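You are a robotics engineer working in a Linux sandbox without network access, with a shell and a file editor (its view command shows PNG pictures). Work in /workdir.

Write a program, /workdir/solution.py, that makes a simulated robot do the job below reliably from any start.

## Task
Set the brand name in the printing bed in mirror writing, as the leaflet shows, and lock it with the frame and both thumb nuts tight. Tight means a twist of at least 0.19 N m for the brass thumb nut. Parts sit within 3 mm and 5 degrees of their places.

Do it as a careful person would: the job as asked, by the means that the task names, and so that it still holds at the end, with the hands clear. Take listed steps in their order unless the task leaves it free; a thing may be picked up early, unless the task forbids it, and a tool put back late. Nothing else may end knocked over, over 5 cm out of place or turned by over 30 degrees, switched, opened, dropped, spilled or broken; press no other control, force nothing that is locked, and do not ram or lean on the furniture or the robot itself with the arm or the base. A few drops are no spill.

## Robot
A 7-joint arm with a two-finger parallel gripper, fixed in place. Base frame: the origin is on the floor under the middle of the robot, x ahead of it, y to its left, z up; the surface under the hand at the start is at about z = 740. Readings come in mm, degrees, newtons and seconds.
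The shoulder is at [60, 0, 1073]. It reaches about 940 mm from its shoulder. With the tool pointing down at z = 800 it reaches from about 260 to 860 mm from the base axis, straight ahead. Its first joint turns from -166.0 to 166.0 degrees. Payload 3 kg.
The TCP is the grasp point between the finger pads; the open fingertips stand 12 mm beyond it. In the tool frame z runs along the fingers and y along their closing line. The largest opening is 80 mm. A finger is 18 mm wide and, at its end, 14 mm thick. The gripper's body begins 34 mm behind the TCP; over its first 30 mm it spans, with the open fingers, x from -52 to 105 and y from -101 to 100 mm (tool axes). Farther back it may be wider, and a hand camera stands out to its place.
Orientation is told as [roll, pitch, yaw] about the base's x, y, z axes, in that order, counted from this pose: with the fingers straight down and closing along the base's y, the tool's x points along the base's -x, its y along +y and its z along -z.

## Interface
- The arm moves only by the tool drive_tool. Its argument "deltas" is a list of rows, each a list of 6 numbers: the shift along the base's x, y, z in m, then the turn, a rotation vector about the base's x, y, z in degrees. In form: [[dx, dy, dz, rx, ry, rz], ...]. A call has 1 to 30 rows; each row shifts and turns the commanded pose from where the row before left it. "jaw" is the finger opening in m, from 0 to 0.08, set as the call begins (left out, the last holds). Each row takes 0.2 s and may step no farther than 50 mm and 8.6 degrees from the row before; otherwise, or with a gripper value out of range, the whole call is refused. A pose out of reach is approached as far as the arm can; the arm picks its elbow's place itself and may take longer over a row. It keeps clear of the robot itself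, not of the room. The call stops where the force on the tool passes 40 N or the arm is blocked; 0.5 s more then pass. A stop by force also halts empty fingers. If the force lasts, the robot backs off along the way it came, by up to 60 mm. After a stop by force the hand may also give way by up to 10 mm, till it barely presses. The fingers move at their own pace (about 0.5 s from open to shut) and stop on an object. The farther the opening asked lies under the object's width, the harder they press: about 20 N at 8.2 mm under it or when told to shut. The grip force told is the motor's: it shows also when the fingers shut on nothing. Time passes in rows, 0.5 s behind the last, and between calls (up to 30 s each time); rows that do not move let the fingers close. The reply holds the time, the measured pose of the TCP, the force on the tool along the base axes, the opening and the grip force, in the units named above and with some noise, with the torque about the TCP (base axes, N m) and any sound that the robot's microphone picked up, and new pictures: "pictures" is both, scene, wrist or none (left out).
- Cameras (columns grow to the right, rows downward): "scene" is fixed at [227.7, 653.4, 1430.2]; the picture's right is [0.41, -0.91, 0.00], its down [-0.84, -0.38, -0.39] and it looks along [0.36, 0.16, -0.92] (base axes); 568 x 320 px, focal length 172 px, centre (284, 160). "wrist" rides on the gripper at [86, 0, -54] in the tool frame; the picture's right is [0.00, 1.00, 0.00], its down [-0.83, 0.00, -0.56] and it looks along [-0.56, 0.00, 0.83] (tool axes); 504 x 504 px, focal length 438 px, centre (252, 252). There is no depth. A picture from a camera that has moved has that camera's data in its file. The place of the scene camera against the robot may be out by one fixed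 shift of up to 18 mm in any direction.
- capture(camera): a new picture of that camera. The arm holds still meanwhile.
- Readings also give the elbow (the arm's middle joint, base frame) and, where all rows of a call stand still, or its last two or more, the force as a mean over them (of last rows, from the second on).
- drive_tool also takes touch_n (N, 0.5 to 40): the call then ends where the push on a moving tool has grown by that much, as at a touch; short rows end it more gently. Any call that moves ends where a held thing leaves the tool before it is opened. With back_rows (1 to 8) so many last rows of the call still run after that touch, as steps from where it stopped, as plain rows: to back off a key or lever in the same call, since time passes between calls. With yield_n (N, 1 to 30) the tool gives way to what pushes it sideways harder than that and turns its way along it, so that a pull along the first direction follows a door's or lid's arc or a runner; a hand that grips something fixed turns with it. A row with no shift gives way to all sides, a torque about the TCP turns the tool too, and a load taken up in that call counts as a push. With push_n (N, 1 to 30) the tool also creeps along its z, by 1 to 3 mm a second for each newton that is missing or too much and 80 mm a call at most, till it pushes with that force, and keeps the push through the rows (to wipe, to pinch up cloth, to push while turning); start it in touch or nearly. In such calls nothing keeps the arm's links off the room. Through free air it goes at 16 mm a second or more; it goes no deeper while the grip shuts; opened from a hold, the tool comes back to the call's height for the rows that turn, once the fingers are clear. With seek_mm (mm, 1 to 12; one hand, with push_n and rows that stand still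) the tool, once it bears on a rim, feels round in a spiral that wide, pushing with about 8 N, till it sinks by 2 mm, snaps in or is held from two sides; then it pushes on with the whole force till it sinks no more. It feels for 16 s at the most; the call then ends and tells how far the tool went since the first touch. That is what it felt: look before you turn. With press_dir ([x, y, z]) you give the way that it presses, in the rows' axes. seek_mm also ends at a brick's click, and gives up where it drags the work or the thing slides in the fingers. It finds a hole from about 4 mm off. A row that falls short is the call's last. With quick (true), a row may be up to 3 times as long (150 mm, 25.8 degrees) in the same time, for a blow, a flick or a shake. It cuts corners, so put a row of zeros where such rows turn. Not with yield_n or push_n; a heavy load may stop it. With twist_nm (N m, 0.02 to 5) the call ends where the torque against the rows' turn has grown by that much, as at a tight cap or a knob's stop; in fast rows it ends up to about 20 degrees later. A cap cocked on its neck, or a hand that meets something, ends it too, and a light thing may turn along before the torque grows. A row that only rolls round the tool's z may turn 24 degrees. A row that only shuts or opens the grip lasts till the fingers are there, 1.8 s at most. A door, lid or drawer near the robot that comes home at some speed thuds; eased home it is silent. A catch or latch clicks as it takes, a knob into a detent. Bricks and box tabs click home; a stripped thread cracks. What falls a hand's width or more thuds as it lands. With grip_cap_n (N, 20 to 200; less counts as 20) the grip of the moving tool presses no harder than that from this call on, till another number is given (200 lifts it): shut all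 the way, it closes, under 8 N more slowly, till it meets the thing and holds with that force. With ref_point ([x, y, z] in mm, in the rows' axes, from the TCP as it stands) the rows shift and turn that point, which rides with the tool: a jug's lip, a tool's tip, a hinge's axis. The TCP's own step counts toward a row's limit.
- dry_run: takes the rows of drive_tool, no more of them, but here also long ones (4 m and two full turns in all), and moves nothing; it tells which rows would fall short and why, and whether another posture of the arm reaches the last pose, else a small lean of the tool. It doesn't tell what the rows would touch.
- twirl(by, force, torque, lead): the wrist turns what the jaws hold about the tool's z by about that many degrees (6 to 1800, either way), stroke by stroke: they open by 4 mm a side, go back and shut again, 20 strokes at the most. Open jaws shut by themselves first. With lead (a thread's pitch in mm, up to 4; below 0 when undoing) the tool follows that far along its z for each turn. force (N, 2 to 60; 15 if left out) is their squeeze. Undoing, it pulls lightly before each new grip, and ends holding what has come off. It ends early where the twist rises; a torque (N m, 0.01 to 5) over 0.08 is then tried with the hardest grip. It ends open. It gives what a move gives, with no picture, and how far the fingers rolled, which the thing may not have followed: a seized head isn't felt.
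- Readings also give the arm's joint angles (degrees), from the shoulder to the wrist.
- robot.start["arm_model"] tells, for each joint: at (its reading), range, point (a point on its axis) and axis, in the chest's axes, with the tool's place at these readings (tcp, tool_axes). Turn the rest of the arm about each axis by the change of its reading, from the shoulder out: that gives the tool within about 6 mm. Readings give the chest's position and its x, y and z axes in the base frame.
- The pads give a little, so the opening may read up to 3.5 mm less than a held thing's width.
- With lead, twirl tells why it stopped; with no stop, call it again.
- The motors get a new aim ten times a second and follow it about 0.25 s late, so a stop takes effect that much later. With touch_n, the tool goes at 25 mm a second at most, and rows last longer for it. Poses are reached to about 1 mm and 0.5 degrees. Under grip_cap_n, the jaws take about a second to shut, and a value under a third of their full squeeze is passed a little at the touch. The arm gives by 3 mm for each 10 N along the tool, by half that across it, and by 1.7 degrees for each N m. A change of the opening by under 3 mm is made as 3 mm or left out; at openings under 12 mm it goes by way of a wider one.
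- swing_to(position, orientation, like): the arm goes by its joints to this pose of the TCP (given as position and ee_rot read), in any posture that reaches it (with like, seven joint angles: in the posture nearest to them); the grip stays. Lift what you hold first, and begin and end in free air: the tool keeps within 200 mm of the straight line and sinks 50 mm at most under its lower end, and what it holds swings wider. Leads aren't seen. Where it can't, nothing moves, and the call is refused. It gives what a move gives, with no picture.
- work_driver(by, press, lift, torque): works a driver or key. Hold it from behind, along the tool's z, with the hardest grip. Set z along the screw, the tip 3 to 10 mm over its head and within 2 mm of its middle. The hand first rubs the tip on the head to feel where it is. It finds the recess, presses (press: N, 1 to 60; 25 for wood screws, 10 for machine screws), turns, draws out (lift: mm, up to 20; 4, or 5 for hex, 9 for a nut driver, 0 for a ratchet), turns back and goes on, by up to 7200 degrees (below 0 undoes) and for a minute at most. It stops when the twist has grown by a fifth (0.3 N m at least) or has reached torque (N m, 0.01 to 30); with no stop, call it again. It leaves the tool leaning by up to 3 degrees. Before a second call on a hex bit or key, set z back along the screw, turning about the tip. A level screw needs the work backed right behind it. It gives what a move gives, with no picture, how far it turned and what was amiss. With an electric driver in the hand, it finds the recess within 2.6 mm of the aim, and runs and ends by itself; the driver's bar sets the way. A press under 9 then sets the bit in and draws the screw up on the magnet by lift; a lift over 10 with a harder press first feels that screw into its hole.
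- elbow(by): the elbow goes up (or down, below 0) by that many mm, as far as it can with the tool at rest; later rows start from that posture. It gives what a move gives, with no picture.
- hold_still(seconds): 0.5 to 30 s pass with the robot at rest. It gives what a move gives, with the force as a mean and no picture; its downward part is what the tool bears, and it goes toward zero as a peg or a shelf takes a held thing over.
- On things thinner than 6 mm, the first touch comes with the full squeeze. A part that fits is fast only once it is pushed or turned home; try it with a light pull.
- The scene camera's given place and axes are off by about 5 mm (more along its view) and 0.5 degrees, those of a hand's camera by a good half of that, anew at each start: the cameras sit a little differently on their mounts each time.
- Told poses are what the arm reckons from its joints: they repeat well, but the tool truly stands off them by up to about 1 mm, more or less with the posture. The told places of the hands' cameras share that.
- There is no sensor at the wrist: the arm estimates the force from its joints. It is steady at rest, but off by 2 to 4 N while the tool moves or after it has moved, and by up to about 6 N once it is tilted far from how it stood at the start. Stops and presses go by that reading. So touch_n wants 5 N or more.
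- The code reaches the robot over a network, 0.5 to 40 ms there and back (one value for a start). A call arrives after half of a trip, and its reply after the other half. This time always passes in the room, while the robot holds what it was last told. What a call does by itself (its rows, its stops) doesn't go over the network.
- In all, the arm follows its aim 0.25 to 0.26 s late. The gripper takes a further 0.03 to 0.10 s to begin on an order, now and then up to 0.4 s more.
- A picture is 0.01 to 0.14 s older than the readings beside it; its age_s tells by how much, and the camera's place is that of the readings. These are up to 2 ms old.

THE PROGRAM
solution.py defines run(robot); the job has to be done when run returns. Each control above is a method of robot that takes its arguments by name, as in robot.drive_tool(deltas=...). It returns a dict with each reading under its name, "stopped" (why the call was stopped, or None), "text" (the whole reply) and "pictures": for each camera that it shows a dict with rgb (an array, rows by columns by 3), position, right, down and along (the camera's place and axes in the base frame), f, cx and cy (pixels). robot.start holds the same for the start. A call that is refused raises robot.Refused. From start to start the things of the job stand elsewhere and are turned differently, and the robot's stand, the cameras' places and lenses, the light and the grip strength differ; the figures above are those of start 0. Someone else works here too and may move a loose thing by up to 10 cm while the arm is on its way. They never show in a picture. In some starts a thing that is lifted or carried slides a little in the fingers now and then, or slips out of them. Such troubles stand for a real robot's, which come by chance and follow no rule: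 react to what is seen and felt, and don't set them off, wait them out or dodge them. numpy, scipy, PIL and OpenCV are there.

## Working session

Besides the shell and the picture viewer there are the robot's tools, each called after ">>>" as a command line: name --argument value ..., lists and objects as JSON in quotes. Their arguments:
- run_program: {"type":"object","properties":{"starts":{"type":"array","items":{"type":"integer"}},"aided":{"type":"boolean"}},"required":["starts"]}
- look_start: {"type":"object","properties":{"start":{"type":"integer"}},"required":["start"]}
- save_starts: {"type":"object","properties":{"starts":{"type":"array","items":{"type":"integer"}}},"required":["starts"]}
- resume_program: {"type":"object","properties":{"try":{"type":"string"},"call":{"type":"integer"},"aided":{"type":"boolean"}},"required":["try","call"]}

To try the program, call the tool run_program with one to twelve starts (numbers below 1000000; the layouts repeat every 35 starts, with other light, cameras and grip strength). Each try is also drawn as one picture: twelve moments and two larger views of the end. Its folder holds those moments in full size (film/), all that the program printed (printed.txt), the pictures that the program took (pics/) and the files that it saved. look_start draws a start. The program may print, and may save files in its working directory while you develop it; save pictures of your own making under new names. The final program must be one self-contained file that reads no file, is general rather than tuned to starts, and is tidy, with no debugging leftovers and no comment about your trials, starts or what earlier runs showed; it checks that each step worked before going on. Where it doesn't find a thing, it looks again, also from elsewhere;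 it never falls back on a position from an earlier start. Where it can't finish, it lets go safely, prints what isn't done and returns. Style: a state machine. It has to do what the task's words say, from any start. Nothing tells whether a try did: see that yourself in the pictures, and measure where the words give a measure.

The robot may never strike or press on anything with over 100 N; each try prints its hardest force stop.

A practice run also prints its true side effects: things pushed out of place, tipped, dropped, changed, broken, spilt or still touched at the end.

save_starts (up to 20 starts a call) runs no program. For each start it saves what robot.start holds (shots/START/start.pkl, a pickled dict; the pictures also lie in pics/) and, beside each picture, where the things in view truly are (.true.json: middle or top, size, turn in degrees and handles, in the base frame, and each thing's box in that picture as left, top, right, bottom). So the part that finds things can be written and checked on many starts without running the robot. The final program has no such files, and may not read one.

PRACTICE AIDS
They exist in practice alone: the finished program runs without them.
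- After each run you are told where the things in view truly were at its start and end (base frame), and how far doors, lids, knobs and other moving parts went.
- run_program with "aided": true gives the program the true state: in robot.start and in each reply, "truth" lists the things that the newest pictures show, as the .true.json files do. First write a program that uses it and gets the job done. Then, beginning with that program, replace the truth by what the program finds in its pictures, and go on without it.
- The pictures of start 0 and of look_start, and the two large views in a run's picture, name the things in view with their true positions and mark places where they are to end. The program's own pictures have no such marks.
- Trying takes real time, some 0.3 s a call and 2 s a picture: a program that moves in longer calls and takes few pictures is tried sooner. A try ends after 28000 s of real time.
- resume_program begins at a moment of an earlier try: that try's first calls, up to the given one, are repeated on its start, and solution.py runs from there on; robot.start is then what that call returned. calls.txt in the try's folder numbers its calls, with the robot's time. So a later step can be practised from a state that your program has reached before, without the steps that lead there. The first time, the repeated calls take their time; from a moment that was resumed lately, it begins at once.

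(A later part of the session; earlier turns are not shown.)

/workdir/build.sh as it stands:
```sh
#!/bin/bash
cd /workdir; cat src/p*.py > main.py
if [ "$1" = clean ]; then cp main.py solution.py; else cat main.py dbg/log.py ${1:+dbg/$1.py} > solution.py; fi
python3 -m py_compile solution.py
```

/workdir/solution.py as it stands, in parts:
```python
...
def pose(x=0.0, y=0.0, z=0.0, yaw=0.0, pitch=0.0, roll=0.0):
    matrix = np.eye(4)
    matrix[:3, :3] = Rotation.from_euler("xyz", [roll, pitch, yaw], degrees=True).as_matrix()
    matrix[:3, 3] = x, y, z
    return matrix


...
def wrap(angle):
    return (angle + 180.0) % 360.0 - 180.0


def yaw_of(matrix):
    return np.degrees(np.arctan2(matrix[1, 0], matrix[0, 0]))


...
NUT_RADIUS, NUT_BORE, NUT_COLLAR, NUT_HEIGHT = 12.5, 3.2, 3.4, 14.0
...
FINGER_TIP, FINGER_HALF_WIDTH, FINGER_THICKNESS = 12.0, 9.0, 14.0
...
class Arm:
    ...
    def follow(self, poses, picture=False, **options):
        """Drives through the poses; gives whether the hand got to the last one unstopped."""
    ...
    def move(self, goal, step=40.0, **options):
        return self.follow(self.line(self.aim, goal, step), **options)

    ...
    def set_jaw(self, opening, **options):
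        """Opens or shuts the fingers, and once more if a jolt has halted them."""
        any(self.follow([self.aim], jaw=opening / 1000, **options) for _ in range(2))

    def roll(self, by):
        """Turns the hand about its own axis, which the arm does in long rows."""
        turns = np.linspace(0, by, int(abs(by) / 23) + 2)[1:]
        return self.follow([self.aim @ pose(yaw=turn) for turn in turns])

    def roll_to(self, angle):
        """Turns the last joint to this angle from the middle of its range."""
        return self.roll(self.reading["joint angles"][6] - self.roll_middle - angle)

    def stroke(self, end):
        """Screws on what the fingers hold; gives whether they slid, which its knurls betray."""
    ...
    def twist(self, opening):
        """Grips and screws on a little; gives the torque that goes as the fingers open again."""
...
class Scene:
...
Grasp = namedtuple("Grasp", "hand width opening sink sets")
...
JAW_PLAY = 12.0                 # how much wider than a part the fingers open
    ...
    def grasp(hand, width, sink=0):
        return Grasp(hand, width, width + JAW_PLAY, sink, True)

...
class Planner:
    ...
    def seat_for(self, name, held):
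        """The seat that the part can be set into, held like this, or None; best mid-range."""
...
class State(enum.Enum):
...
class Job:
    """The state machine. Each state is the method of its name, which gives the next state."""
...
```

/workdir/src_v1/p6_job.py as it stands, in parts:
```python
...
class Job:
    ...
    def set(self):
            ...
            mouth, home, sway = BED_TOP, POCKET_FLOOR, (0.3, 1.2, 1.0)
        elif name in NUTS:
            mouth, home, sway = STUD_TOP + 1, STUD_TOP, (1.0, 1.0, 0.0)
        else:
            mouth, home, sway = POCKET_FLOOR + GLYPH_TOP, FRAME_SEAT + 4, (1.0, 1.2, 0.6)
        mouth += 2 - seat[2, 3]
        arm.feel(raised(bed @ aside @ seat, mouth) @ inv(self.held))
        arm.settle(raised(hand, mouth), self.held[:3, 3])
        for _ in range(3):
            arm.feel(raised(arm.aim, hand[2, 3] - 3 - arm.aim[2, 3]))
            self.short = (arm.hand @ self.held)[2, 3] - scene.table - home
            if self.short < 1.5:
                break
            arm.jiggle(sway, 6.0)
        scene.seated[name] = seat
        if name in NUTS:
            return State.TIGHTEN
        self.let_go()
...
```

```bash
cd /workdir
cat > dbg/torque.py <<'E'

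def _yaw(job):
    r=job.robot._r.capture(camera='wrist'); h=job.arm.hand
    n=min((t for t in r['truth'] if 'nut' in t['name']),key=lambda t:norm(np.array(t['centre'])-h[:3,3]))
    b=[t['yaw'] for t in r['truth'] if 'bed' in t['name']]
    return n['yaw'],(b[0] if b else None)
def _align(job,grip,near):
    n,_=_yaw(job); y=n+15+30*round(wrap(near-n-15)/30)
    job.arm.move(pose(*grip[:3,3],y)); return n
def _strokes(job,grip,opening,cap,tag):
    arm=job.arm; slides=[]; ys=[]
    for _ in range(18):
        arm.set_jaw(0.0,grip_cap_n=cap); f=arm.reading['grip_force']
        slides.append(arm.stroke(end=110)); arm.set_jaw(opening); arm.roll_to(-130)
        arm.move(pose(*grip[:3,3],yaw_of(arm.aim)))
        ys.append(_yaw(job)[0])
        if sum(slides[-4:])>=3: break
    tw=[arm.twist(opening) for _ in range(12)]
    say('FINAL',tag,'cap',cap,'force',f,'yaws',ys[-5:],'end',_yaw(job),'max %.2f mean %.2f'%(max(tw),np.mean(tw)))
def _loosen(job,grip,opening,mid,target):
    arm=job.arm
    for _ in range(8):
        n=_align(job,grip,mid-40)
        by=wrap(target-n)
        if by<3: return
        arm.set_jaw(0.0,grip_cap_n=200); arm.roll(by if _ in (0,2,4,6) else 100); arm.set_jaw(opening)
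        say('   loosen',n,'->',_yaw(job))
def _curve(job,grip,opening,mid,end):
    arm=job.arm; last=None; same=0
    for _ in range(30):
        n=_align(job,grip,mid)
        arm.set_jaw(0.0,grip_cap_n=200); w=arm.opening
        arm.roll(-4 if wrap(n-end)<25 else -8); arm.follow([arm.aim]); a=arm.reading['moment'][2]; arm.follow([arm.aim]); a2=arm.reading['moment'][2]
        arm.set_jaw(opening); b=arm.reading['moment'][2]; arm.follow([arm.aim]); b2=arm.reading['moment'][2]
        m,bed=_yaw(job)
        say('CURVE',n,m,bed,'%.3f'%((a+a2-b-b2)/2),w,a,a2,b,b2)
        same=same+1 if wrap(n-m)<1 else 0
        if same>=2 or wrap(m-end)<-6: break
def tighten(job):
    name,scene,arm=job.part,job.scene,job.arm
    opening=2*NUT_RADIUS+JAW_PLAY
    job.grasp=Grasp(pose(z=FINGER_TIP+4),2*NUT_RADIUS,opening,0,True)
    grip=scene.bed@job.planner.seat_for(name,inv(job.grasp.hand))@job.grasp.hand
    job.held=None; mid=yaw_of(grip)
    _strokes(job,grip,opening,30,'first')
    end=_yaw(job)[0]
    for k in range(5):
        _loosen(job,grip,opening,mid,end+36)
        _curve(job,grip,opening,mid,end)
    for cap in CAPS:
        _loosen(job,grip,opening,mid,end+50+7*cap%20); arm.roll_to(-130)
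        _strokes(job,grip,opening,cap,'again')
    return State.DONE
Job.tighten=tighten
E
python3 resume.py 030_start69 255 tighten && cat dbg/torque.py >> solution.py && echo "CAPS=(30,31,32)" >> solution.py && python3 -m py_compile solution.py
```

```text
(255, 'tighten')
```

>>> resume_program --try "030_start69" --call 255 --aided true

```text
start 69: the program ran to its end; ended at 1390 s after 916 calls; force stops 1, the hardest at 40 N; side effects: none; picture: runs/033_start69/film.png
truly, at the start (base frame, mm): letter m block middle [57.0, 513.0, 756.0], turned -124.0 degrees; letter a block middle [28.0, 737.0, 756.0], turned 99.0 degrees; letter r block middle [242.0, 343.0, 756.0], turned 141.0 degrees; letter l block middle [199.0, 293.0, 756.0], turned 51.0 degrees; letter i block middle [599.0, 329.0, 756.0], turned 93.0 degrees; letter c block middle [173.0, 697.0, 756.0], turned -115.0 degrees; letter o block middle [450.0, 183.0, 756.0], turned 76.0 degrees; letter t block middle [136.0, 366.0, 756.0], turned 36.0 degrees; locking frame middle [347.0, 505.0, 756.0], turned 141.0 degrees; brass thumb nut middle [92.0, 428.0, 747.0], turned 155.0 degrees; brass thumb nut middle [256.0, 235.0, 747.0], turned -5.0 degrees; printing bed middle [288.0, 430.0, 759.0], turned -45.0 degrees; frame rest middle [358.0, 519.0, 747.0], turned -43.0 degrees
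truly, at the end (base frame, mm): letter m block middle [341.0, 374.0, 768.0], turned -45.0 degrees; letter a block middle [321.0, 394.0, 768.0], turned -45.0 degrees; letter r block middle [304.0, 412.0, 768.0], turned -45.0 degrees; letter l block middle [288.0, 427.0, 768.0], turned -45.0 degrees; letter c block middle [264.0, 451.0, 768.0], turned -45.0 degrees; letter o block middle [248.0, 467.0, 768.0], turned 135.0 degrees; letter t block middle [232.0, 484.0, 768.0], turned -45.0 degrees; locking frame middle [287.0, 428.0, 764.0], turned -45.0 degrees; brass thumb nut middle [92.0, 428.0, 747.0], turned 155.0 degrees; brass thumb nut middle [379.0, 337.0, 774.0], turned 8.0 degrees; printing bed middle [287.0, 429.0, 759.0], turned -45.0 degrees; frame rest middle [359.0, 519.0, 747.0], turned -43.0 degrees; leaflet middle [486.0, 687.0, 873.0], turned -30.0 degrees
real 1433 cpu 4 calls 745
```

```bash
cd /workdir && grep -E 'FINAL|CURVE|loosen|stop' runs/033_start69/say.txt | cut -c1-170
```

```text
[140] FINAL first cap 30 force 21.5 yaws [-77.0, 58.0, 8.0, 7.0, 5.0] end (5.0, -45.0) max 0.26 mean 0.10
[144]    loosen 5.0 -> (5.0, -45.0)
[148]    loosen 5.0 -> (6.0, -45.0)
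[152]    loosen 6.0 -> (6.0, -45.0)
[156]    loosen 6.0 -> (6.0, -45.0)
[160]    loosen 6.0 -> (7.0, -45.0)
[164]    loosen 7.0 -> (7.0, -45.0)
[168]    loosen 7.0 -> (8.0, -45.0)
[172]    loosen 8.0 -> (8.0, -45.0)
[179] CURVE 8.0 8.0 -45.0 0.090 23.8 -0.03 0.02 -0.1 -0.09
[186] CURVE 8.0 7.0 -45.0 0.110 23.8 0.0 -0.08 -0.15 -0.15
[193] CURVE 7.0 7.0 -45.0 0.070 23.8 -0.01 0.02 -0.07 -0.06
[200] CURVE 7.0 7.0 -45.0 0.130 23.8 0.09 0.12 -0.02 -0.03
[204]    loosen 7.0 -> (7.0, -45.0)
[208]    loosen 7.0 -> (8.0, -45.0)
[212]    loosen 8.0 -> (8.0, -45.0)
[216]    loosen 8.0 -> (9.0, -45.0)
[220]    loosen 9.0 -> (9.0, -45.0)
[224]    loosen 9.0 -> (11.0, -45.0)
[228]    loosen 11.0 -> (40.0, -45.0)
[236] CURVE 40.0 32.0 -45.0 0.000 23.8 -0.07 -0.07 -0.07 -0.07
[243] CURVE 32.0 24.0 -45.0 0.035 23.8 -0.03 -0.02 -0.06 -0.06
[250] CURVE 24.0 20.0 -45.0 0.040 23.8 0.0 -0.04 -0.06 -0.06
[257] CURVE 20.0 17.0 -45.0 0.105 23.8 0.04 0.06 -0.06 -0.05
[264] CURVE 17.0 15.0 -45.0 0.110 23.8 0.1 -0.02 -0.07 -0.07
[271] CURVE 15.0 13.0 -45.0 0.045 23.8 -0.17 -0.1 -0.18 -0.18
[278] CURVE 13.0 12.0 -45.0 0.130 23.8 -0.06 -0.13 -0.22 -0.23
[285] CURVE 12.0 12.0 -45.0 0.140 23.8 0.06 0.07 -0.07 -0.08
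[292] CURVE 12.0 12.0 -45.0 0.105 23.8 0.05 0.05 -0.05 -0.06
[296]    loosen 12.0 -> (39.0, -45.0)
[304] CURVE 39.0 31.0 -45.0 0.025 23.8 0.03 0.02 0.01 -0.01
[311] CURVE 31.0 24.0 -45.0 0.025 23.8 -0.14 -0.13 -0.17 -0.15
[318] CURVE 24.0 21.0 -45.0 0.005 23.8 -0.18 -0.11 -0.15 -0.15
[325] CURVE 21.0 18.0 -45.0 0.095 23.8 0.06 0.04 -0.03 -0.06
[332] CURVE 18.0 16.0 -45.0 0.105 23.8 0.07 0.01 -0.06 -0.07
[339] CURVE 16.0 15.0 -45.0 0.065 23.8 0.0 0.02 -0.05 -0.06
[346] CURVE 15.0 14.0 -45.0 0.165 23.8 0.0 -0.09 -0.21 -0.21
[353] CURVE 14.0 13.0 -45.0 0.110 23.8 -0.05 -0.03 -0.14 -0.16
[360] CURVE 13.0 13.0 -45.0 0.085 23.8 -0.04 0.01 -0.1 -0.1
[367] CURVE 13.0 12.0 -45.0 0.085 23.8 0.03 0.08 -0.03 -0.03
[374] CURVE 12.0 12.0 -45.0 0.065 23.8 0.06 -0.02 -0.05 -0.04
[381] CURVE 12.0 12.0 -45.0 0.110 23.8 0.11 0.05 -0.03 -0.03
[385]    loosen 12.0 -> (40.0, -45.0)
[393] CURVE 40.0 32.0 -45.0 0.010 23.8 -0.01 0.0 -0.01 -0.02
[400] CURVE 32.0 24.0 -45.0 0.035 23.8 -0.1 -0.16 -0.17 -0.16
[407] CURVE 24.0 20.0 -45.0 0.005 23.8 -0.17 -0.12 -0.15 -0.15
[414] CURVE 20.0 17.0 -45.0 0.070 23.8 0.02 0.06 -0.03 -0.03
[421] CURVE 17.0 15.0 -45.0 0.035 23.8 0.06 -0.1 -0.05 -0.06
[428] CURVE 15.0 13.0 -45.0 0.140 23.8 0.04 0.04 -0.1 -0.1
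[435] CURVE 13.0 13.0 -45.0 0.110 23.8 0.06 0.04 -0.07 -0.05
[442] CURVE 13.0 12.0 -45.0 0.105 23.8 0.0 0.04 -0.08 -0.09
[449] CURVE 12.0 12.0 -45.0 0.130 23.8 -0.07 -0.04 -0.18 -0.19
[456] CURVE 12.0 12.0 -45.0 0.070 23.8 -0.01 0.07 -0.04 -0.04
[460]    loosen 12.0 -> (40.0, -45.0)
[468] CURVE 40.0 32.0 -45.0 0.015 23.8 -0.13 -0.12 -0.14 -0.14
[475] CURVE 32.0 24.0 -45.0 0.010 23.8 -0.05 -0.04 -0.05 -0.06
[482] CURVE 24.0 21.0 -45.0 0.065 23.8 0.0 -0.1 -0.11 -0.12
[489] CURVE 21.0 18.0 -45.0 0.045 23.8 -0.2 -0.13 -0.22 -0.2
[496] CURVE 18.0 16.0 -45.0 0.105 23.8 0.12 0.11 0.0 0.02
[503] CURVE 16.0 15.0 -45.0 0.110 23.8 0.13 0.01 -0.04 -0.04
[510] CURVE 15.0 14.0 -45.0 0.120 23.8 0.13 0.11 0.0 0.0
[517] CURVE 14.0 13.0 -45.0 0.140 23.8 -0.01 -0.05 -0.16 -0.18
[524] CURVE 13.0 12.0 -45.0 0.175 23.8 0.11 0.04 -0.09 -0.11
[531] CURVE 12.0 12.0 -45.0 0.095 23.8 0.05 0.19 0.02 0.03
[538] CURVE 12.0 12.0 -45.0 0.100 23.8 0.13 0.04 -0.02 -0.01
[542]    loosen 12.0 -> (64.0, -45.0)
[604] FINAL again cap 30 force 20.9 yaws [10.0, 10.0, 8.0] end (8.0, -45.0) max 0.24 mean 0.11
[608]    loosen 8.0 -> (8.0, -45.0)
[612]    loosen 8.0 -> (10.0, -45.0)
[616]    loosen 10.0 -> (71.0, -45.0)
[678] FINAL again cap 31 force 21.4 yaws [12.0, 9.0, 8.0] end (8.0, -45.0) max 0.18 mean 0.10
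[682]    loosen 8.0 -> (58.0, -45.0)
[695]     stop: stopped in row 8: the force on the tool passed its limit at 40 N (the readings are from after the stop); the c [379.1, 338.7, 782.2] [-0.7, -2.2, 0.5] 23.
[744] FINAL again cap 32 force 21.1 yaws [10.0, 9.0, 9.0] end (8.0, -45.0) max 0.20 mean 0.10
```

```bash
cd /workdir
python3 - <<'E'
s=open('/workdir/dbg/torque.py').read()
s=s.replace("arm.roll(-4 if wrap(n-end)<25 else -8); arm.follow","arm.roll(-4 if wrap(n-end)<30 else -8); a0=arm.reading['moment'][2]; arm.follow")
s=s.replace("'%.3f'%((a+a2-b-b2)/2),w,a,a2,b,b2)","'%.2f %.2f %.2f'%tuple(np.array([a0,a,a2])-(b+b2)/2),w)")
s=s.replace("range(5):\n        _loosen(job,grip,opening,mid,end+36)","range(3):\n        _loosen(job,grip,opening,mid,end+38)")
s=s.replace("wrap(m-end)<-6","wrap(m-end)<-2")
open('/workdir/dbg/torque.py','w').write(s)
E
python3 resume.py 030_start35 243 tighten && cat dbg/torque.py >> solution.py && echo "CAPS=(20,23,200)" >> solution.py && python3 -m py_compile solution.py
```

```text
(243, 'tighten')
```

>>> resume_program --try "030_start35" --call 243 --aided true

```text
start 35: the program ran to its end; ended at 1396 s after 974 calls; force stops 0; side effects: none; picture: runs/034_start35/film.png
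truly, at the start (base frame, mm): letter m block middle [156.0, 732.0, 756.0], turned 19.0 degrees; letter a block middle [228.0, 483.0, 756.0], turned -6.0 degrees; letter r block middle [571.0, 411.0, 756.0], turned 25.0 degrees; letter l block middle [441.0, 312.0, 756.0], turned -161.0 degrees; letter i block middle [361.0, 310.0, 756.0], turned 163.0 degrees; letter c block middle [104.0, 632.0, 756.0], turned -132.0 degrees; letter o block middle [323.0, 387.0, 756.0], turned 13.0 degrees; letter t block middle [107.0, 784.0, 756.0], turned -106.0 degrees; locking frame middle [255.0, 777.0, 742.0], turned -47.0 degrees; brass thumb nut middle [227.0, 660.0, 747.0], turned 20.0 degrees; brass thumb nut middle [561.0, 346.0, 747.0], turned -141.0 degrees
truly, at the end (base frame, mm): letter m block middle [412.0, 447.0, 768.0], turned -45.0 degrees; letter a block middle [392.0, 467.0, 768.0], turned -45.0 degrees; letter r block middle [375.0, 485.0, 768.0], turned -46.0 degrees; letter l block middle [360.0, 500.0, 768.0], turned -46.0 degrees; letter i block middle [348.0, 512.0, 768.0], turned -46.0 degrees; letter c block middle [336.0, 524.0, 768.0], turned -46.0 degrees; letter o block middle [320.0, 541.0, 768.0], turned 135.0 degrees; letter t block middle [303.0, 557.0, 768.0], turned -45.0 degrees; locking frame middle [359.0, 502.0, 764.0], turned -45.0 degrees; brass thumb nut middle [227.0, 660.0, 747.0], turned 20.0 degrees; brass thumb nut middle [450.0, 409.0, 774.0], turned -124.0 degrees; printing bed middle [359.0, 501.0, 759.0], turned -45.0 degrees; frame rest middle [441.0, 582.0, 747.0], turned -45.0 degrees; leaflet middle [644.0, 685.0, 873.0], turned -39.0 degrees
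real 1738 cpu 4 calls 802
```

```bash
cd /workdir && grep -E 'FINAL|CURVE|loosen|stop' runs/034_start35/say.txt | cut -c1-170
```

```text
[140] FINAL first cap 30 force 26.3 yaws [144.0, -82.0, -113.0, -114.0, -115.0] end (-116.0, -45.0) max 0.23 mean 0.16
[144]    loosen -116.0 -> (-79.0, -45.0)
[152] CURVE -79.0 -87.0 -45.0 0.07 0.02 0.00 23.4
[159] CURVE -87.0 -91.0 -45.0 0.06 0.04 0.08 23.4
[166] CURVE -91.0 -95.0 -45.0 0.15 0.07 0.06 23.4
[173] CURVE -95.0 -98.0 -45.0 0.12 0.06 0.07 23.4
[180] CURVE -98.0 -101.0 -45.0 0.15 0.13 0.16 23.4
[187] CURVE -101.0 -105.0 -45.0 0.19 0.13 -0.03 23.4
[194] CURVE -105.0 -108.0 -45.0 0.32 0.27 0.15 23.4
[201] CURVE -108.0 -110.0 -45.0 0.36 0.12 0.02 23.4
[208] CURVE -110.0 -111.0 -45.0 0.28 0.09 -0.02 23.4
[215] CURVE -111.0 -112.0 -45.0 0.36 0.14 -0.02 23.4
[222] CURVE -112.0 -113.0 -45.0 0.35 0.26 0.34 23.4
[229] CURVE -113.0 -114.0 -45.0 0.49 0.21 0.11 23.4
[236] CURVE -114.0 -114.0 -45.0 0.40 0.33 0.20 23.4
[243] CURVE -114.0 -115.0 -45.0 0.44 0.33 0.17 23.4
[250] CURVE -115.0 -115.0 -45.0 0.35 0.17 0.02 23.4
[257] CURVE -115.0 -116.0 -45.0 0.34 0.21 0.16 23.4
[264] CURVE -116.0 -116.0 -45.0 0.47 0.20 0.28 23.4
[271] CURVE -116.0 -117.0 -45.0 0.47 0.13 0.22 23.4
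[278] CURVE -117.0 -117.0 -45.0 0.39 0.39 0.12 23.4
[285] CURVE -117.0 -118.0 -45.0 0.45 0.33 0.12 23.4
[292] CURVE -118.0 -118.0 -45.0 0.45 0.41 0.14 23.4
[299] CURVE -118.0 -119.0 -45.0 0.43 0.38 0.31 23.4
[303]    loosen -119.0 -> (-80.0, -45.0)
[311] CURVE -80.0 -88.0 -45.0 0.05 0.02 0.03 23.4
[318] CURVE -88.0 -92.0 -45.0 0.12 0.06 0.03 23.4
[325] CURVE -92.0 -96.0 -45.0 -0.01 -0.04 -0.07 23.4
[332] CURVE -96.0 -99.0 -45.0 0.14 0.04 0.05 23.4
[339] CURVE -99.0 -103.0 -45.0 0.15 0.10 -0.02 23.4
[346] CURVE -103.0 -106.0 -45.0 0.30 0.22 0.02 23.4
[353] CURVE -106.0 -109.0 -45.0 0.26 0.28 0.01 23.4
[360] CURVE -109.0 -111.0 -45.0 0.41 0.05 0.22 23.4
[367] CURVE -111.0 -112.0 -45.0 0.37 0.33 0.09 23.4
[374] CURVE -112.0 -113.0 -45.0 0.47 0.26 0.17 23.4
[381] CURVE -113.0 -114.0 -45.0 0.42 0.22 0.08 23.4
[388] CURVE -114.0 -114.0 -45.0 0.51 0.32 0.40 23.4
[395] CURVE -114.0 -115.0 -45.0 0.42 0.14 0.26 23.4
[402] CURVE -115.0 -115.0 -45.0 0.33 0.13 0.13 23.4
[409] CURVE -115.0 -116.0 -45.0 0.41 0.20 0.17 23.4
[416] CURVE -116.0 -116.0 -45.0 0.46 0.21 0.11 23.4
[423] CURVE -116.0 -117.0 -45.0 0.35 0.23 0.15 23.4
[430] CURVE -117.0 -117.0 -45.0 0.45 0.20 0.28 23.4
[437] CURVE -117.0 -118.0 -45.0 0.47 0.29 0.13 23.4
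[444] CURVE -118.0 -118.0 -45.0 0.41 0.18 0.19 23.4
[451] CURVE -118.0 -119.0 -45.0 0.46 0.22 0.16 23.4
[455]    loosen -119.0 -> (-80.0, -45.0)
[463] CURVE -80.0 -88.0 -45.0 0.04 0.00 -0.01 23.4
[470] CURVE -88.0 -92.0 -45.0 0.11 0.06 0.03 23.4
[477] CURVE -92.0 -96.0 -45.0 -0.02 -0.05 -0.05 23.4
[484] CURVE -96.0 -100.0 -45.0 0.20 0.04 -0.01 23.4
[491] CURVE -100.0 -103.0 -45.0 0.12 0.22 0.15 23.4
[498] CURVE -103.0 -106.0 -45.0 0.19 0.15 -0.03 23.4
[505] CURVE -106.0 -108.0 -45.0 0.35 0.12 0.07 23.4
[512] CURVE -108.0 -110.0 -45.0 0.39 0.14 0.08 23.4
[519] CURVE -110.0 -112.0 -45.0 0.41 0.33 0.06 23.4
[526] CURVE -112.0 -113.0 -45.0 0.43 0.35 0.22 23.4
[533] CURVE -113.0 -114.0 -45.0 0.37 0.36 0.31 23.4
[540] CURVE -114.0 -114.0 -45.0 0.44 0.21 0.08 23.4
[547] CURVE -114.0 -115.0 -45.0 0.46 0.21 0.06 23.4
[554] CURVE -115.0 -115.0 -45.0 0.45 0.29 0.15 23.4
[561] CURVE -115.0 -116.0 -45.0 0.43 0.28 0.32 23.4
[568] CURVE -116.0 -116.0 -45.0 0.32 0.33 0.14 23.4
[575] CURVE -116.0 -117.0 -45.0 0.29 0.35 0.16 23.4
[582] CURVE -117.0 -117.0 -45.0 0.42 0.22 0.09 23.4
[589] CURVE -117.0 -118.0 -45.0 0.41 0.38 0.16 23.4
[596] CURVE -118.0 -118.0 -45.0 0.50 0.22 0.14 23.4
[603] CURVE -118.0 -118.0 -45.0 0.38 0.41 0.38 23.4
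[607]    loosen -118.0 -> (-68.0, -45.0)
[669] FINAL again cap 20 force 17.3 yaws [-109.0, -110.0, -111.0] end (-112.0, -46.0) max 0.22 mean 0.12
[673]    loosen -112.0 -> (-65.0, -46.0)
[735] FINAL again cap 23 force 21.0 yaws [-108.0, -111.0, -112.0] end (-113.0, -45.0) max 0.22 mean 0.11
[739]    loosen -113.0 -> (-66.0, -45.0)
[801] FINAL again cap 200 force 43.8 yaws [-120.0, -121.0, -123.0] end (-124.0, -45.0) max 0.53 mean 0.26
```

```bash
cd /workdir; ./build.sh && cmp main.py final_v8.py && echo same
```

```text
same
```

>>> run_program --starts '[105,108,111,114,117,120,123,126,129,132,135,138]' --aided true

```text
start 105: the program ran to its end; ended at 936 s after 541 calls; force stops 0; side effects: none; picture: runs/035_start105/film.png
truly, at the start (base frame, mm): letter m block middle [156.0, 732.0, 756.0], turned 19.0 degrees; letter a block middle [228.0, 483.0, 756.0], turned -6.0 degrees; letter r block middle [571.0, 411.0, 756.0], turned 25.0 degrees; letter l block middle [441.0, 312.0, 756.0], turned -161.0 degrees; letter i block middle [361.0, 310.0, 756.0], turned 163.0 degrees; letter c block middle [104.0, 632.0, 756.0], turned -132.0 degrees; letter o block middle [323.0, 387.0, 756.0], turned 13.0 degrees; letter t block middle [107.0, 784.0, 756.0], turned -106.0 degrees; locking frame middle [255.0, 777.0, 742.0], turned -47.0 degrees; brass thumb nut middle [227.0, 660.0, 747.0], turned 20.0 degrees; brass thumb nut middle [561.0, 346.0, 747.0], turned -141.0 degrees; printing bed middle [359.0, 501.0, 759.0], turned -45.0 degrees; frame rest middle [440.0, 582.0, 747.0], turned -45.0 degrees
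truly, at the end (base frame, mm): letter m block middle [413.0, 447.0, 768.0], turned -45.0 degrees; letter a block middle [393.0, 467.0, 768.0], turned -45.0 degrees; letter r block middle [376.0, 484.0, 768.0], turned -45.0 degrees; letter l block middle [361.0, 500.0, 768.0], turned -45.0 degrees; letter i block middle [349.0, 511.0, 768.0], turned -45.0 degrees; letter c block middle [336.0, 524.0, 768.0], turned -45.0 degrees; letter o block middle [320.0, 540.0, 768.0], turned 135.0 degrees; letter t block middle [303.0, 557.0, 768.0], turned -45.0 degrees; locking frame middle [360.0, 501.0, 764.0], turned -45.0 degrees; brass thumb nut middle [267.0, 592.0, 774.0], turned -107.0 degrees; brass thumb nut middle [451.0, 409.0, 774.0], turned -111.0 degrees; printing bed middle [359.0, 500.0, 759.0], turned -45.0 degrees; frame rest middle [440.0, 582.0, 747.0], turned -45.0 degrees; leaflet middle [644.0, 685.0, 873.0], turned -39.0 degrees
real 1326 cpu 34 calls 542

start 108: the program ran to its end; ended at 1241 s after 653 calls; force stops 0; side effects: none; picture: runs/035_start108/film.png
truly, at the start (base frame, mm): letter m block middle [178.0, 513.0, 756.0], turned -146.0 degrees; letter a block middle [100.0, 748.0, 756.0], turned 116.0 degrees; letter r block middle [465.0, 333.0, 756.0], turned -63.0 degrees; letter l block middle [312.0, 321.0, 756.0], turned 19.0 degrees; letter i block middle [482.0, 491.0, 756.0], turned -101.0 degrees; letter c block middle [295.0, 440.0, 756.0], turned 156.0 degrees; letter o block middle [360.0, 373.0, 756.0], turned -164.0 degrees; letter t block middle [-14.0, 764.0, 756.0], turned 165.0 degrees; locking frame middle [339.0, 701.0, 754.0], turned 137.0 degrees; brass thumb nut middle [215.0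, 839.0, 747.0], turned -30.0 degrees; brass thumb nut middle [451.0, 454.0, 747.0], turned 143.0 degrees; printing bed middle [288.0, 571.0, 759.0], turned -45.0 degrees; frame rest middle [370.0, 653.0, 747.0], turned -45.0 degrees
truly, at the end (base frame, mm): letter m block middle [341.0, 517.0, 768.0], turned -45.0 degrees; letter a block middle [321.0, 537.0, 768.0], turned -45.0 degrees; letter r block middle [304.0, 554.0, 768.0], turned -45.0 degrees; letter l block middle [289.0, 569.0, 768.0], turned -45.0 degrees; letter i block middle [277.0, 581.0, 768.0], turned -45.0 degrees; letter c block middle [265.0, 594.0, 768.0], turned -45.0 degrees; letter o block middle [249.0, 610.0, 768.0], turned -45.0 degrees; letter t block middle [232.0, 627.0, 768.0], turned -46.0 degrees; locking frame middle [289.0, 571.0, 764.0], turned 135.0 degrees; brass thumb nut middle [379.0, 478.0, 774.0], turned -107.0 degrees; brass thumb nut middle [197.0, 663.0, 774.0], turned 72.0 degrees; printing bed middle [288.0, 571.0, 759.0], turned -45.0 degrees; frame rest middle [370.0, 653.0, 747.0], turned -45.0 degrees; leaflet middle [514.0, 786.0, 873.0], turned -45.0 degrees
real 1593 cpu 51 calls 654

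start 111: the program ran to its end; ended at 595 s after 242 calls; force stops 0; side effects: none; picture: runs/035_start111/film.png
truly, at the start (base frame, mm): letter m block middle [579.0, 491.0, 756.0], turned 15.0 degrees; letter a block middle [603.0, 600.0, 756.0], turned -161.0 degrees; letter r block middle [495.0, 251.0, 756.0], turned -171.0 degrees; letter l block middle [728.0, 23.0, 756.0], turned 18.0 degrees; letter i block middle [623.0, 36.0, 756.0], turned -151.0 degrees; letter c block middle [508.0, 459.0, 756.0], turned 133.0 degrees; letter o block middle [533.0, 365.0, 756.0], turned -160.0 degrees; letter t block middle [495.0, 97.0, 756.0], turned -3.0 degrees; locking frame middle [717.0, 400.0, 751.0], turned -97.0 degrees; brass thumb nut middle [687.0, 83.0, 747.0], turned 34.0 degrees; printing bed middle [608.0, 250.0, 759.0], turned -90.0 degrees; frame rest middle [719.0, 293.0, 747.0], turned -100.0 degrees
truly, at the end (base frame, mm): letter m block middle [608.0, 176.0, 772.0], turned -90.0 degrees; letter a block middle [603.0, 600.0, 756.0], turned -161.0 degrees; letter r block middle [495.0, 251.0, 756.0], turned -171.0 degrees; letter l block middle [728.0, 23.0, 756.0], turned 18.0 degrees; letter i block middle [623.0, 36.0, 756.0], turned -151.0 degrees; letter c block middle [508.0, 459.0, 756.0], turned 133.0 degrees; letter o block middle [533.0, 365.0, 756.0], turned -160.0 degrees; letter t block middle [495.0, 97.0, 756.0], turned -3.0 degrees; locking frame middle [717.0, 400.0, 751.0], turned -97.0 degrees; brass thumb nut middle [687.0, 83.0, 747.0], turned 34.0 degrees; printing bed middle [608.0, 250.0, 759.0], turned -90.0 degrees; frame rest middle [719.0, 293.0, 747.0], turned -100.0 degrees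; leaflet middle [956.0, 278.0, 873.0], turned -84.0 degrees
truly, parts that move: light switch rocker turns from -7 (shut) to 7 (open) degrees: 7 at the start, 7 to 7 on the way, 7 at the end
Not done: M, A, R, L, I, C, O, T, frame, first nut, second nut. Last trouble: the part 'M' didn't go into its seat.
real 690 cpu 36 calls 243

start 114: the program ran to its end; ended at 1009 s after 558 calls; force stops 0; side effects: none; picture: runs/035_start114/film.png
truly, at the start (base frame, mm): letter m block middle [32.0, 801.0, 756.0], turned -59.0 degrees; letter a block middle [95.0, 506.0, 756.0], turned -59.0 degrees; letter r block middle [567.0, 613.0, 756.0], turned 72.0 degrees; letter l block middle [402.0, 412.0, 756.0], turned -178.0 degrees; letter i block middle [301.0, 438.0, 756.0], turned 102.0 degrees; letter c block middle [-9.0, 656.0, 756.0], turned 107.0 degrees; letter o block middle [496.0, 452.0, 756.0], turned 104.0 degrees; letter t block middle [112.0, 698.0, 756.0], turned 84.0 degrees; locking frame middle [433.0, 693.0, 751.0], turned -175.0 degrees; brass thumb nut middle [99.0, 574.0, 747.0], turned 146.0 degrees; brass thumb nut middle [531.0, 526.0, 747.0], turned 57.0 degrees; printing bed middle [300.0, 558.0, 759.0], turned 0.0 degrees; corner post middle [-150.0, 568.0, 775.0], turned 0.0 degrees
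truly, at the end (base frame, mm): letter m block middle [376.0, 558.0, 768.0], turned 0.0 degrees; letter a block middle [348.0, 558.0, 768.0], turned 0.0 degrees; letter r block middle [323.0, 558.0, 768.0], turned 0.0 degrees; letter l block middle [302.0, 558.0, 768.0], turned 0.0 degrees; letter i block middle [285.0, 558.0, 768.0], turned 180.0 degrees; letter c block middle [268.0, 558.0, 768.0], turned 0.0 degrees; letter o block middle [244.0, 558.0, 768.0], turned 180.0 degrees; letter t block middle [221.0, 558.0, 768.0], turned -1.0 degrees; locking frame middle [301.0, 558.0, 764.0], turned -180.0 degrees; brass thumb nut middle [170.0, 558.0, 774.0], turned 109.0 degrees; brass thumb nut middle [430.0, 557.0, 774.0], turned 90.0 degrees; printing bed middle [300.0, 558.0, 759.0], turned 0.0 degrees; frame rest middle [300.0, 672.0, 747.0], turned 0.0 degrees; leaflet middle [385.0, 886.0, 873.0], turned 12.0 degrees
truly, parts that move: light switch rocker turns from -7 (shut) to 7 (open) degrees: 7 at the start, 7 to 7 on the way, 7 at the end
real 1380 cpu 32 calls 559

start 117: the program ran to its end; ended at 986 s after 545 calls; force stops 0; side effects: none; picture: runs/035_start117/film.png
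truly, at the start (base frame, mm): letter m block middle [88.0, 681.0, 756.0], turned 97.0 degrees; letter a block middle [228.0, 645.0, 756.0], turned -152.0 degrees; letter r block middle [520.0, 214.0, 756.0], turned 12.0 degrees; letter l block middle [600.0, 299.0, 756.0], turned 93.0 degrees; letter i block middle [379.0, 224.0, 756.0], turned 160.0 degrees; letter c block middle [179.0, 567.0, 756.0], turned -68.0 degrees; letter o block middle [337.0, 276.0, 756.0], turned -30.0 degrees; letter t block middle [68.0, 602.0, 756.0], turned 126.0 degrees; locking frame middle [440.0, 558.0, 754.0], turned -47.0 degrees; brass thumb nut middle [246.0, 393.0, 747.0], turned -83.0 degrees; brass thumb nut middle [550.0, 355.0, 747.0], turned -49.0 degrees; printing bed middle [359.0, 430.0, 759.0], turned -45.0 degrees; frame rest middle [470.0, 504.0, 747.0], turned -53.0 degrees; pour cone middle [-16.0, 677.0, 758.0], turned -135.0 degrees
truly, at the end (base frame, mm): letter m block middle [411.0, 377.0, 768.0], turned -45.0 degrees; letter a block middle [391.0, 397.0, 768.0], turned -45.0 degrees; letter r block middle [374.0, 414.0, 768.0], turned -45.0 degrees; letter l block middle [359.0, 429.0, 768.0], turned -45.0 degrees; letter i block middle [347.0, 441.0, 768.0], turned -45.0 degrees; letter c block middle [335.0, 453.0, 768.0], turned -45.0 degrees; letter o block middle [318.0, 470.0, 768.0], turned 135.0 degrees; letter t block middle [302.0, 486.0, 768.0], turned -45.0 degrees; locking frame middle [357.0, 429.0, 764.0], turned 135.0 degrees; brass thumb nut middle [266.0, 522.0, 774.0], turned -61.0 degrees; brass thumb nut middle [449.0, 338.0, 774.0], turned -26.0 degrees; printing bed middle [357.0, 430.0, 759.0], turned -45.0 degrees;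 frame rest middle [471.0, 504.0, 747.0], turned -53.0 degrees; leaflet middle [563.0, 703.0, 873.0], turned -46.0 degrees
real 1303 cpu 35 calls 546

start 120: the program ran to its end; ended at 1067 s after 573 calls; force stops 0; side effects: none; picture: runs/035_start120/film.png
truly, at the start (base frame, mm): letter m block middle [75.0, 657.0, 756.0], turned 28.0 degrees; letter a block middle [232.0, 583.0, 756.0], turned 133.0 degrees; letter r block middle [337.0, 414.0, 756.0], turned 100.0 degrees; letter l block middle [427.0, 340.0, 756.0], turned 141.0 degrees; letter i block middle [634.0, 382.0, 756.0], turned 138.0 degrees; letter c block middle [394.0, 383.0, 756.0], turned -50.0 degrees; letter o block middle [655.0, 283.0, 756.0], turned 126.0 degrees; letter t block middle [295.0, 469.0, 756.0], turned 1.0 degrees; locking frame middle [471.0, 638.0, 756.0], turned -57.0 degrees; brass thumb nut middle [499.0, 288.0, 747.0], turned -23.0 degrees; printing bed middle [430.0, 501.0, 759.0], turned -45.0 degrees
truly, at the end (base frame, mm): letter m block middle [484.0, 447.0, 768.0], turned -45.0 degrees; letter a block middle [464.0, 467.0, 768.0], turned -45.0 degrees; letter r block middle [447.0, 485.0, 768.0], turned -45.0 degrees; letter l block middle [431.0, 500.0, 768.0], turned -45.0 degrees; letter i block middle [420.0, 511.0, 768.0], turned -45.0 degrees; letter c block middle [407.0, 524.0, 768.0], turned -45.0 degrees; letter o block middle [391.0, 540.0, 768.0], turned -45.0 degrees; letter t block middle [375.0, 557.0, 768.0], turned -46.0 degrees; locking frame middle [430.0, 500.0, 764.0], turned -45.0 degrees; brass thumb nut middle [338.0, 593.0, 774.0], turned 150.0 degrees; brass thumb nut middle [522.0, 408.0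, 774.0], turned 0.0 degrees; printing bed middle [430.0, 501.0, 759.0], turned -45.0 degrees; frame rest middle [470.0, 638.0, 747.0], turned -57.0 degrees; leaflet middle [669.0, 707.0, 873.0], turned -40.0 degrees
real 1375 cpu 38 calls 574

start 123: the program ran to its end; ended at 974 s after 550 calls; force stops 0; side effects: none; picture: runs/035_start123/film.png
truly, at the start (base frame, mm): letter m block middle [152.0, 723.0, 756.0], turned 178.0 degrees; letter a block middle [267.0, 501.0, 756.0], turned -104.0 degrees; letter r block middle [355.0, 444.0, 756.0], turned -64.0 degrees; letter l block middle [597.0, 361.0, 756.0], turned -66.0 degrees; letter i block middle [384.0, 506.0, 756.0], turned -30.0 degrees; letter c block middle [304.0, 764.0, 756.0], turned -66.0 degrees; letter o block middle [506.0, 306.0, 756.0], turned -49.0 degrees; letter t block middle [244.0, 575.0, 756.0], turned -164.0 degrees; locking frame middle [629.0, 528.0, 756.0], turned -43.0 degrees; brass thumb nut middle [248.0, 693.0, 747.0], turned 133.0 degrees; brass thumb nut middle [509.0, 374.0, 747.0], turned -79.0 degrees
truly, at the end (base frame, mm): letter m block middle [483.0, 518.0, 768.0], turned -45.0 degrees; letter a block middle [464.0, 538.0, 768.0], turned -45.0 degrees; letter r block middle [446.0, 555.0, 768.0], turned -45.0 degrees; letter l block middle [431.0, 570.0, 768.0], turned -45.0 degrees; letter i block middle [419.0, 582.0, 768.0], turned -45.0 degrees; letter c block middle [407.0, 594.0, 768.0], turned -45.0 degrees; letter o block middle [390.0, 611.0, 768.0], turned 135.0 degrees; letter t block middle [374.0, 627.0, 768.0], turned -46.0 degrees; locking frame middle [430.0, 571.0, 764.0], turned 135.0 degrees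; brass thumb nut middle [338.0, 664.0, 774.0], turned 0.0 degrees; brass thumb nut middle [521.0, 480.0, 774.0], turned -51.0 degrees; printing bed middle [429.0, 572.0, 759.0], turned -45.0 degrees; frame rest middle [537.0, 613.0, 747.0], turned -46.0 degrees; leaflet middle [731.0, 725.0, 873.0], turned -55.0 degrees
real 1314 cpu 31 calls 551

start 126: the program ran to its end; ended at 889 s after 520 calls; force stops 0; side effects: none; picture: runs/035_start126/film.png
truly, at the start (base frame, mm): letter m block middle [200.0, 489.0, 756.0], turned -147.0 degrees; letter a block middle [186.0, 763.0, 756.0], turned -154.0 degrees; letter r block middle [580.0, 434.0, 756.0], turned -2.0 degrees; letter l block middle [349.0, 272.0, 756.0], turned -143.0 degrees; letter i block middle [431.0, 311.0, 756.0], turned -80.0 degrees; letter c block middle [162.0, 552.0, 756.0], turned -179.0 degrees; letter o block middle [266.0, 467.0, 756.0], turned -14.0 degrees; letter t block middle [307.0, 394.0, 756.0], turned 81.0 degrees; locking frame middle [448.0, 634.0, 756.0], turned -50.0 degrees; brass thumb nut middle [531.0, 384.0, 747.0], turned 8.0 degrees; printing bed middle [324.0, 536.0, 759.0], turned -45.0 degrees; frame rest middle [448.0, 634.0, 747.0], turned -50.0 degrees
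truly, at the end (base frame, mm): letter m block middle [377.0, 481.0, 768.0], turned -45.0 degrees; letter a block middle [357.0, 501.0, 768.0], turned -45.0 degrees; letter r block middle [340.0, 519.0, 768.0], turned -45.0 degrees; letter l block middle [324.0, 534.0, 768.0], turned -45.0 degrees; letter i block middle [313.0, 546.0, 768.0], turned -45.0 degrees; letter c block middle [301.0, 558.0, 768.0], turned -45.0 degrees; letter o block middle [284.0, 575.0, 768.0], turned 135.0 degrees; letter t block middle [268.0, 591.0, 768.0], turned -46.0 degrees; locking frame middle [322.0, 534.0, 764.0], turned -45.0 degrees; brass thumb nut middle [231.0, 627.0, 774.0], turned -98.0 degrees; brass thumb nut middle [414.0, 443.0, 774.0], turned 37.0 degrees; printing bed middle [323.0, 535.0, 759.0], turned -45.0 degrees; frame rest middle [449.0, 635.0, 747.0], turned -50.0 degrees; leaflet middle [599.0, 739.0, 873.0], turned -49.0 degrees
truly, parts that move: light switch rocker turns from -7 (shut) to 7 (open) degrees: 7 at the start, 7 to 7 on the way, 7 at the end
real 1238 cpu 27 calls 521

start 129: the program ran to its end; ended at 1009 s after 585 calls; force stops 0; side effects: none; picture: runs/035_start129/film.png
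truly, at the start (base frame, mm): letter m block middle [525.0, 262.0, 756.0], turned -127.0 degrees; letter a block middle [569.0, 517.0, 756.0], turned -179.0 degrees; letter r block middle [505.0, -140.0, 756.0], turned -109.0 degrees; letter l block middle [499.0, 88.0, 756.0], turned 31.0 degrees; letter i block middle [661.0, -90.0, 756.0], turned -72.0 degrees; letter c block middle [566.0, 335.0, 756.0], turned 95.0 degrees; letter o block middle [526.0, 1.0, 756.0], turned 161.0 degrees; letter t block middle [494.0, 401.0, 756.0], turned -110.0 degrees; locking frame middle [736.0, 158.0, 756.0], turned -99.0 degrees; brass thumb nut middle [717.0, 396.0, 747.0], turned -131.0 degrees; brass thumb nut middle [569.0, -131.0, 747.0], turned 151.0 degrees; pour cone middle [518.0, 590.0, 758.0], turned 180.0 degrees; corner post middle [618.0, 600.0, 775.0], turned -90.0 degrees; printing bed middle [608.0, 150.0, 759.0], turned -90.0 degrees; doughnut pattern middle [518.0, 685.0, 749.0], turned 180.0 degrees; corner post middle [698.0, 600.0, 775.0], turned -90.0 degrees
truly, at the end (base frame, mm): letter m block middle [607.0, 73.0, 768.0], turned -90.0 degrees; letter a block middle [608.0, 101.0, 768.0], turned -90.0 degrees; letter r block middle [608.0, 126.0, 768.0], turned -90.0 degrees; letter l block middle [608.0, 147.0, 768.0], turned -90.0 degrees; letter i block middle [608.0, 164.0, 768.0], turned 90.0 degrees; letter c block middle [608.0, 181.0, 768.0], turned -91.0 degrees; letter o block middle [608.0, 205.0, 768.0], turned -91.0 degrees; letter t block middle [608.0, 228.0, 768.0], turned -91.0 degrees; locking frame middle [608.0, 149.0, 764.0], turned -90.0 degrees; brass thumb nut middle [608.0, 279.0, 774.0], turned -125.0 degrees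; brass thumb nut middle [607.0, 19.0, 774.0], turned -162.0 degrees; printing bed middle [608.0, 149.0, 759.0], turned -90.0 degrees; frame rest middle [736.0, 158.0, 747.0], turned -99.0 degrees; leaflet middle [954.0, 239.0, 873.0], turned -88.0 degrees
real 1303 cpu 35 calls 586

start 132: the program ran to its end; ended at 1014 s after 572 calls; force stops 0; side effects: none; picture: runs/035_start132/film.png
truly, at the start (base frame, mm): letter m block middle [621.0, 183.0, 756.0], turned -12.0 degrees; letter a block middle [608.0, 284.0, 756.0], turned -7.0 degrees; letter r block middle [563.0, 216.0, 756.0], turned 2.0 degrees; letter l block middle [592.0, 34.0, 756.0], turned -175.0 degrees; letter i block middle [552.0, 136.0, 756.0], turned -96.0 degrees; letter c block middle [549.0, 361.0, 756.0], turned -26.0 degrees; letter o block middle [706.0, -10.0, 756.0], turned -66.0 degrees; letter t block middle [718.0, 541.0, 756.0], turned -133.0 degrees; locking frame middle [840.0, 346.0, 755.0], turned 100.0 degrees; brass thumb nut middle [676.0, 445.0, 747.0], turned -28.0 degrees; brass thumb nut middle [741.0, -65.0, 747.0], turned -30.0 degrees; printing bed middle [708.0, 200.0, 759.0], turned -90.0 degrees
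truly, at the end (base frame, mm): letter m block middle [708.0, 125.0, 768.0], turned -90.0 degrees; letter a block middle [708.0, 153.0, 768.0], turned -90.0 degrees; letter r block middle [708.0, 177.0, 768.0], turned -90.0 degrees; letter l block middle [708.0, 199.0, 768.0], turned -90.0 degrees; letter i block middle [708.0, 215.0, 768.0], turned -90.0 degrees; letter c block middle [708.0, 233.0, 768.0], turned -90.0 degrees; letter o block middle [708.0, 256.0, 768.0], turned 90.0 degrees; letter t block middle [708.0, 279.0, 768.0], turned -90.0 degrees; locking frame middle [708.0, 201.0, 764.0], turned 90.0 degrees; brass thumb nut middle [708.0, 331.0, 774.0], turned -30.0 degrees; brass thumb nut middle [707.0, 71.0, 774.0], turned -10.0 degrees; printing bed middle [708.0, 201.0, 759.0], turned -90.0 degrees; frame rest middle [821.0, 208.0, 747.0], turned -93.0 degrees; leaflet middle [1029.0, 141.0, 873.0], turned -95.0 degrees
truly, parts that move: light switch rocker turns from -7 (shut) to 7 (open) degrees: 7 at the start, 7 to 7 on the way, 7 at the end
real 1346 cpu 33 calls 573

start 135: the program ran to its end; ended at 907 s after 535 calls; force stops 0; side effects: none; picture: runs/035_start135/film.png
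truly, at the start (base frame, mm): letter m block middle [96.0, 709.0, 756.0], turned -159.0 degrees; letter a block middle [402.0, 719.0, 756.0], turned -129.0 degrees; letter r block middle [575.0, 547.0, 756.0], turned 124.0 degrees; letter l block middle [425.0, 352.0, 756.0], turned 149.0 degrees; letter i block middle [414.0, 259.0, 756.0], turned 107.0 degrees; letter c block middle [79.0, 603.0, 756.0], turned 64.0 degrees; letter o block middle [302.0, 335.0, 756.0], turned -54.0 degrees; letter t block middle [137.0, 757.0, 756.0], turned -37.0 degrees; locking frame middle [500.0, 482.0, 751.0], turned -46.0 degrees; brass thumb nut middle [293.0, 399.0, 747.0], turned -113.0 degrees; brass thumb nut middle [230.0, 412.0, 747.0], turned 38.0 degrees; printing bed middle [324.0, 536.0, 759.0], turned -45.0 degrees; frame rest middle [405.0, 618.0, 747.0], turned -45.0 degrees
truly, at the end (base frame, mm): letter m block middle [377.0, 481.0, 768.0], turned -45.0 degrees; letter a block middle [358.0, 501.0, 768.0], turned -45.0 degrees; letter r block middle [340.0, 518.0, 768.0], turned -45.0 degrees; letter l block middle [325.0, 534.0, 768.0], turned -45.0 degrees; letter i block middle [313.0, 545.0, 768.0], turned 135.0 degrees; letter c block middle [301.0, 558.0, 768.0], turned -45.0 degrees; letter o block middle [285.0, 574.0, 768.0], turned -45.0 degrees; letter t block middle [269.0, 591.0, 768.0], turned -46.0 degrees; locking frame middle [324.0, 536.0, 764.0], turned 135.0 degrees; brass thumb nut middle [415.0, 442.0, 774.0], turned -106.0 degrees; brass thumb nut middle [232.0, 627.0, 774.0], turned 64.0 degrees; printing bed middle [324.0, 535.0, 759.0], turned -45.0 degrees; frame rest middle [407.0, 616.0, 747.0], turned -45.0 degrees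; leaflet middle [500.0, 824.0, 873.0], turned -49.0 degrees
real 1204 cpu 26 calls 536

start 138: the program ran to its end; ended at 980 s after 575 calls; force stops 0; side effects: none; picture: runs/035_start138/film.png
truly, at the start (base frame, mm): letter m block middle [198.0, 686.0, 756.0], turned -135.0 degrees; letter a block middle [76.0, 626.0, 756.0], turned -141.0 degrees; letter r block middle [210.0, 426.0, 756.0], turned 102.0 degrees; letter l block middle [445.0, 202.0, 756.0], turned -129.0 degrees; letter i block middle [570.0, 474.0, 756.0], turned -90.0 degrees; letter c block middle [200.0, 818.0, 756.0], turned -160.0 degrees; letter o block middle [480.0, 297.0, 756.0], turned 88.0 degrees; letter t block middle [281.0, 462.0, 756.0], turned 19.0 degrees; locking frame middle [411.0, 678.0, 751.0], turned 135.0 degrees; brass thumb nut middle [135.0, 500.0, 747.0], turned -141.0 degrees; brass thumb nut middle [500.0, 366.0, 747.0], turned -34.0 degrees
truly, at the end (base frame, mm): letter m block middle [411.0, 446.0, 768.0], turned -46.0 degrees; letter a block middle [392.0, 466.0, 768.0], turned -46.0 degrees; letter r block middle [374.0, 483.0, 768.0], turned -46.0 degrees; letter l block middle [359.0, 499.0, 768.0], turned -46.0 degrees; letter i block middle [348.0, 511.0, 768.0], turned -46.0 degrees; letter c block middle [335.0, 523.0, 768.0], turned -46.0 degrees; letter o block middle [319.0, 540.0, 768.0], turned 134.0 degrees; letter t block middle [303.0, 557.0, 768.0], turned -46.0 degrees; locking frame middle [358.0, 500.0, 764.0], turned 135.0 degrees; brass thumb nut middle [267.0, 593.0, 774.0], turned 68.0 degrees; brass thumb nut middle [449.0, 408.0, 774.0], turned 36.0 degrees; printing bed middle [358.0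, 500.0, 759.0], turned -46.0 degrees; frame rest middle [439.0, 583.0, 747.0], turned -45.0 degrees; leaflet middle [523.0, 786.0, 873.0], turned -44.0 degrees
real 1301 cpu 30 calls 576
```

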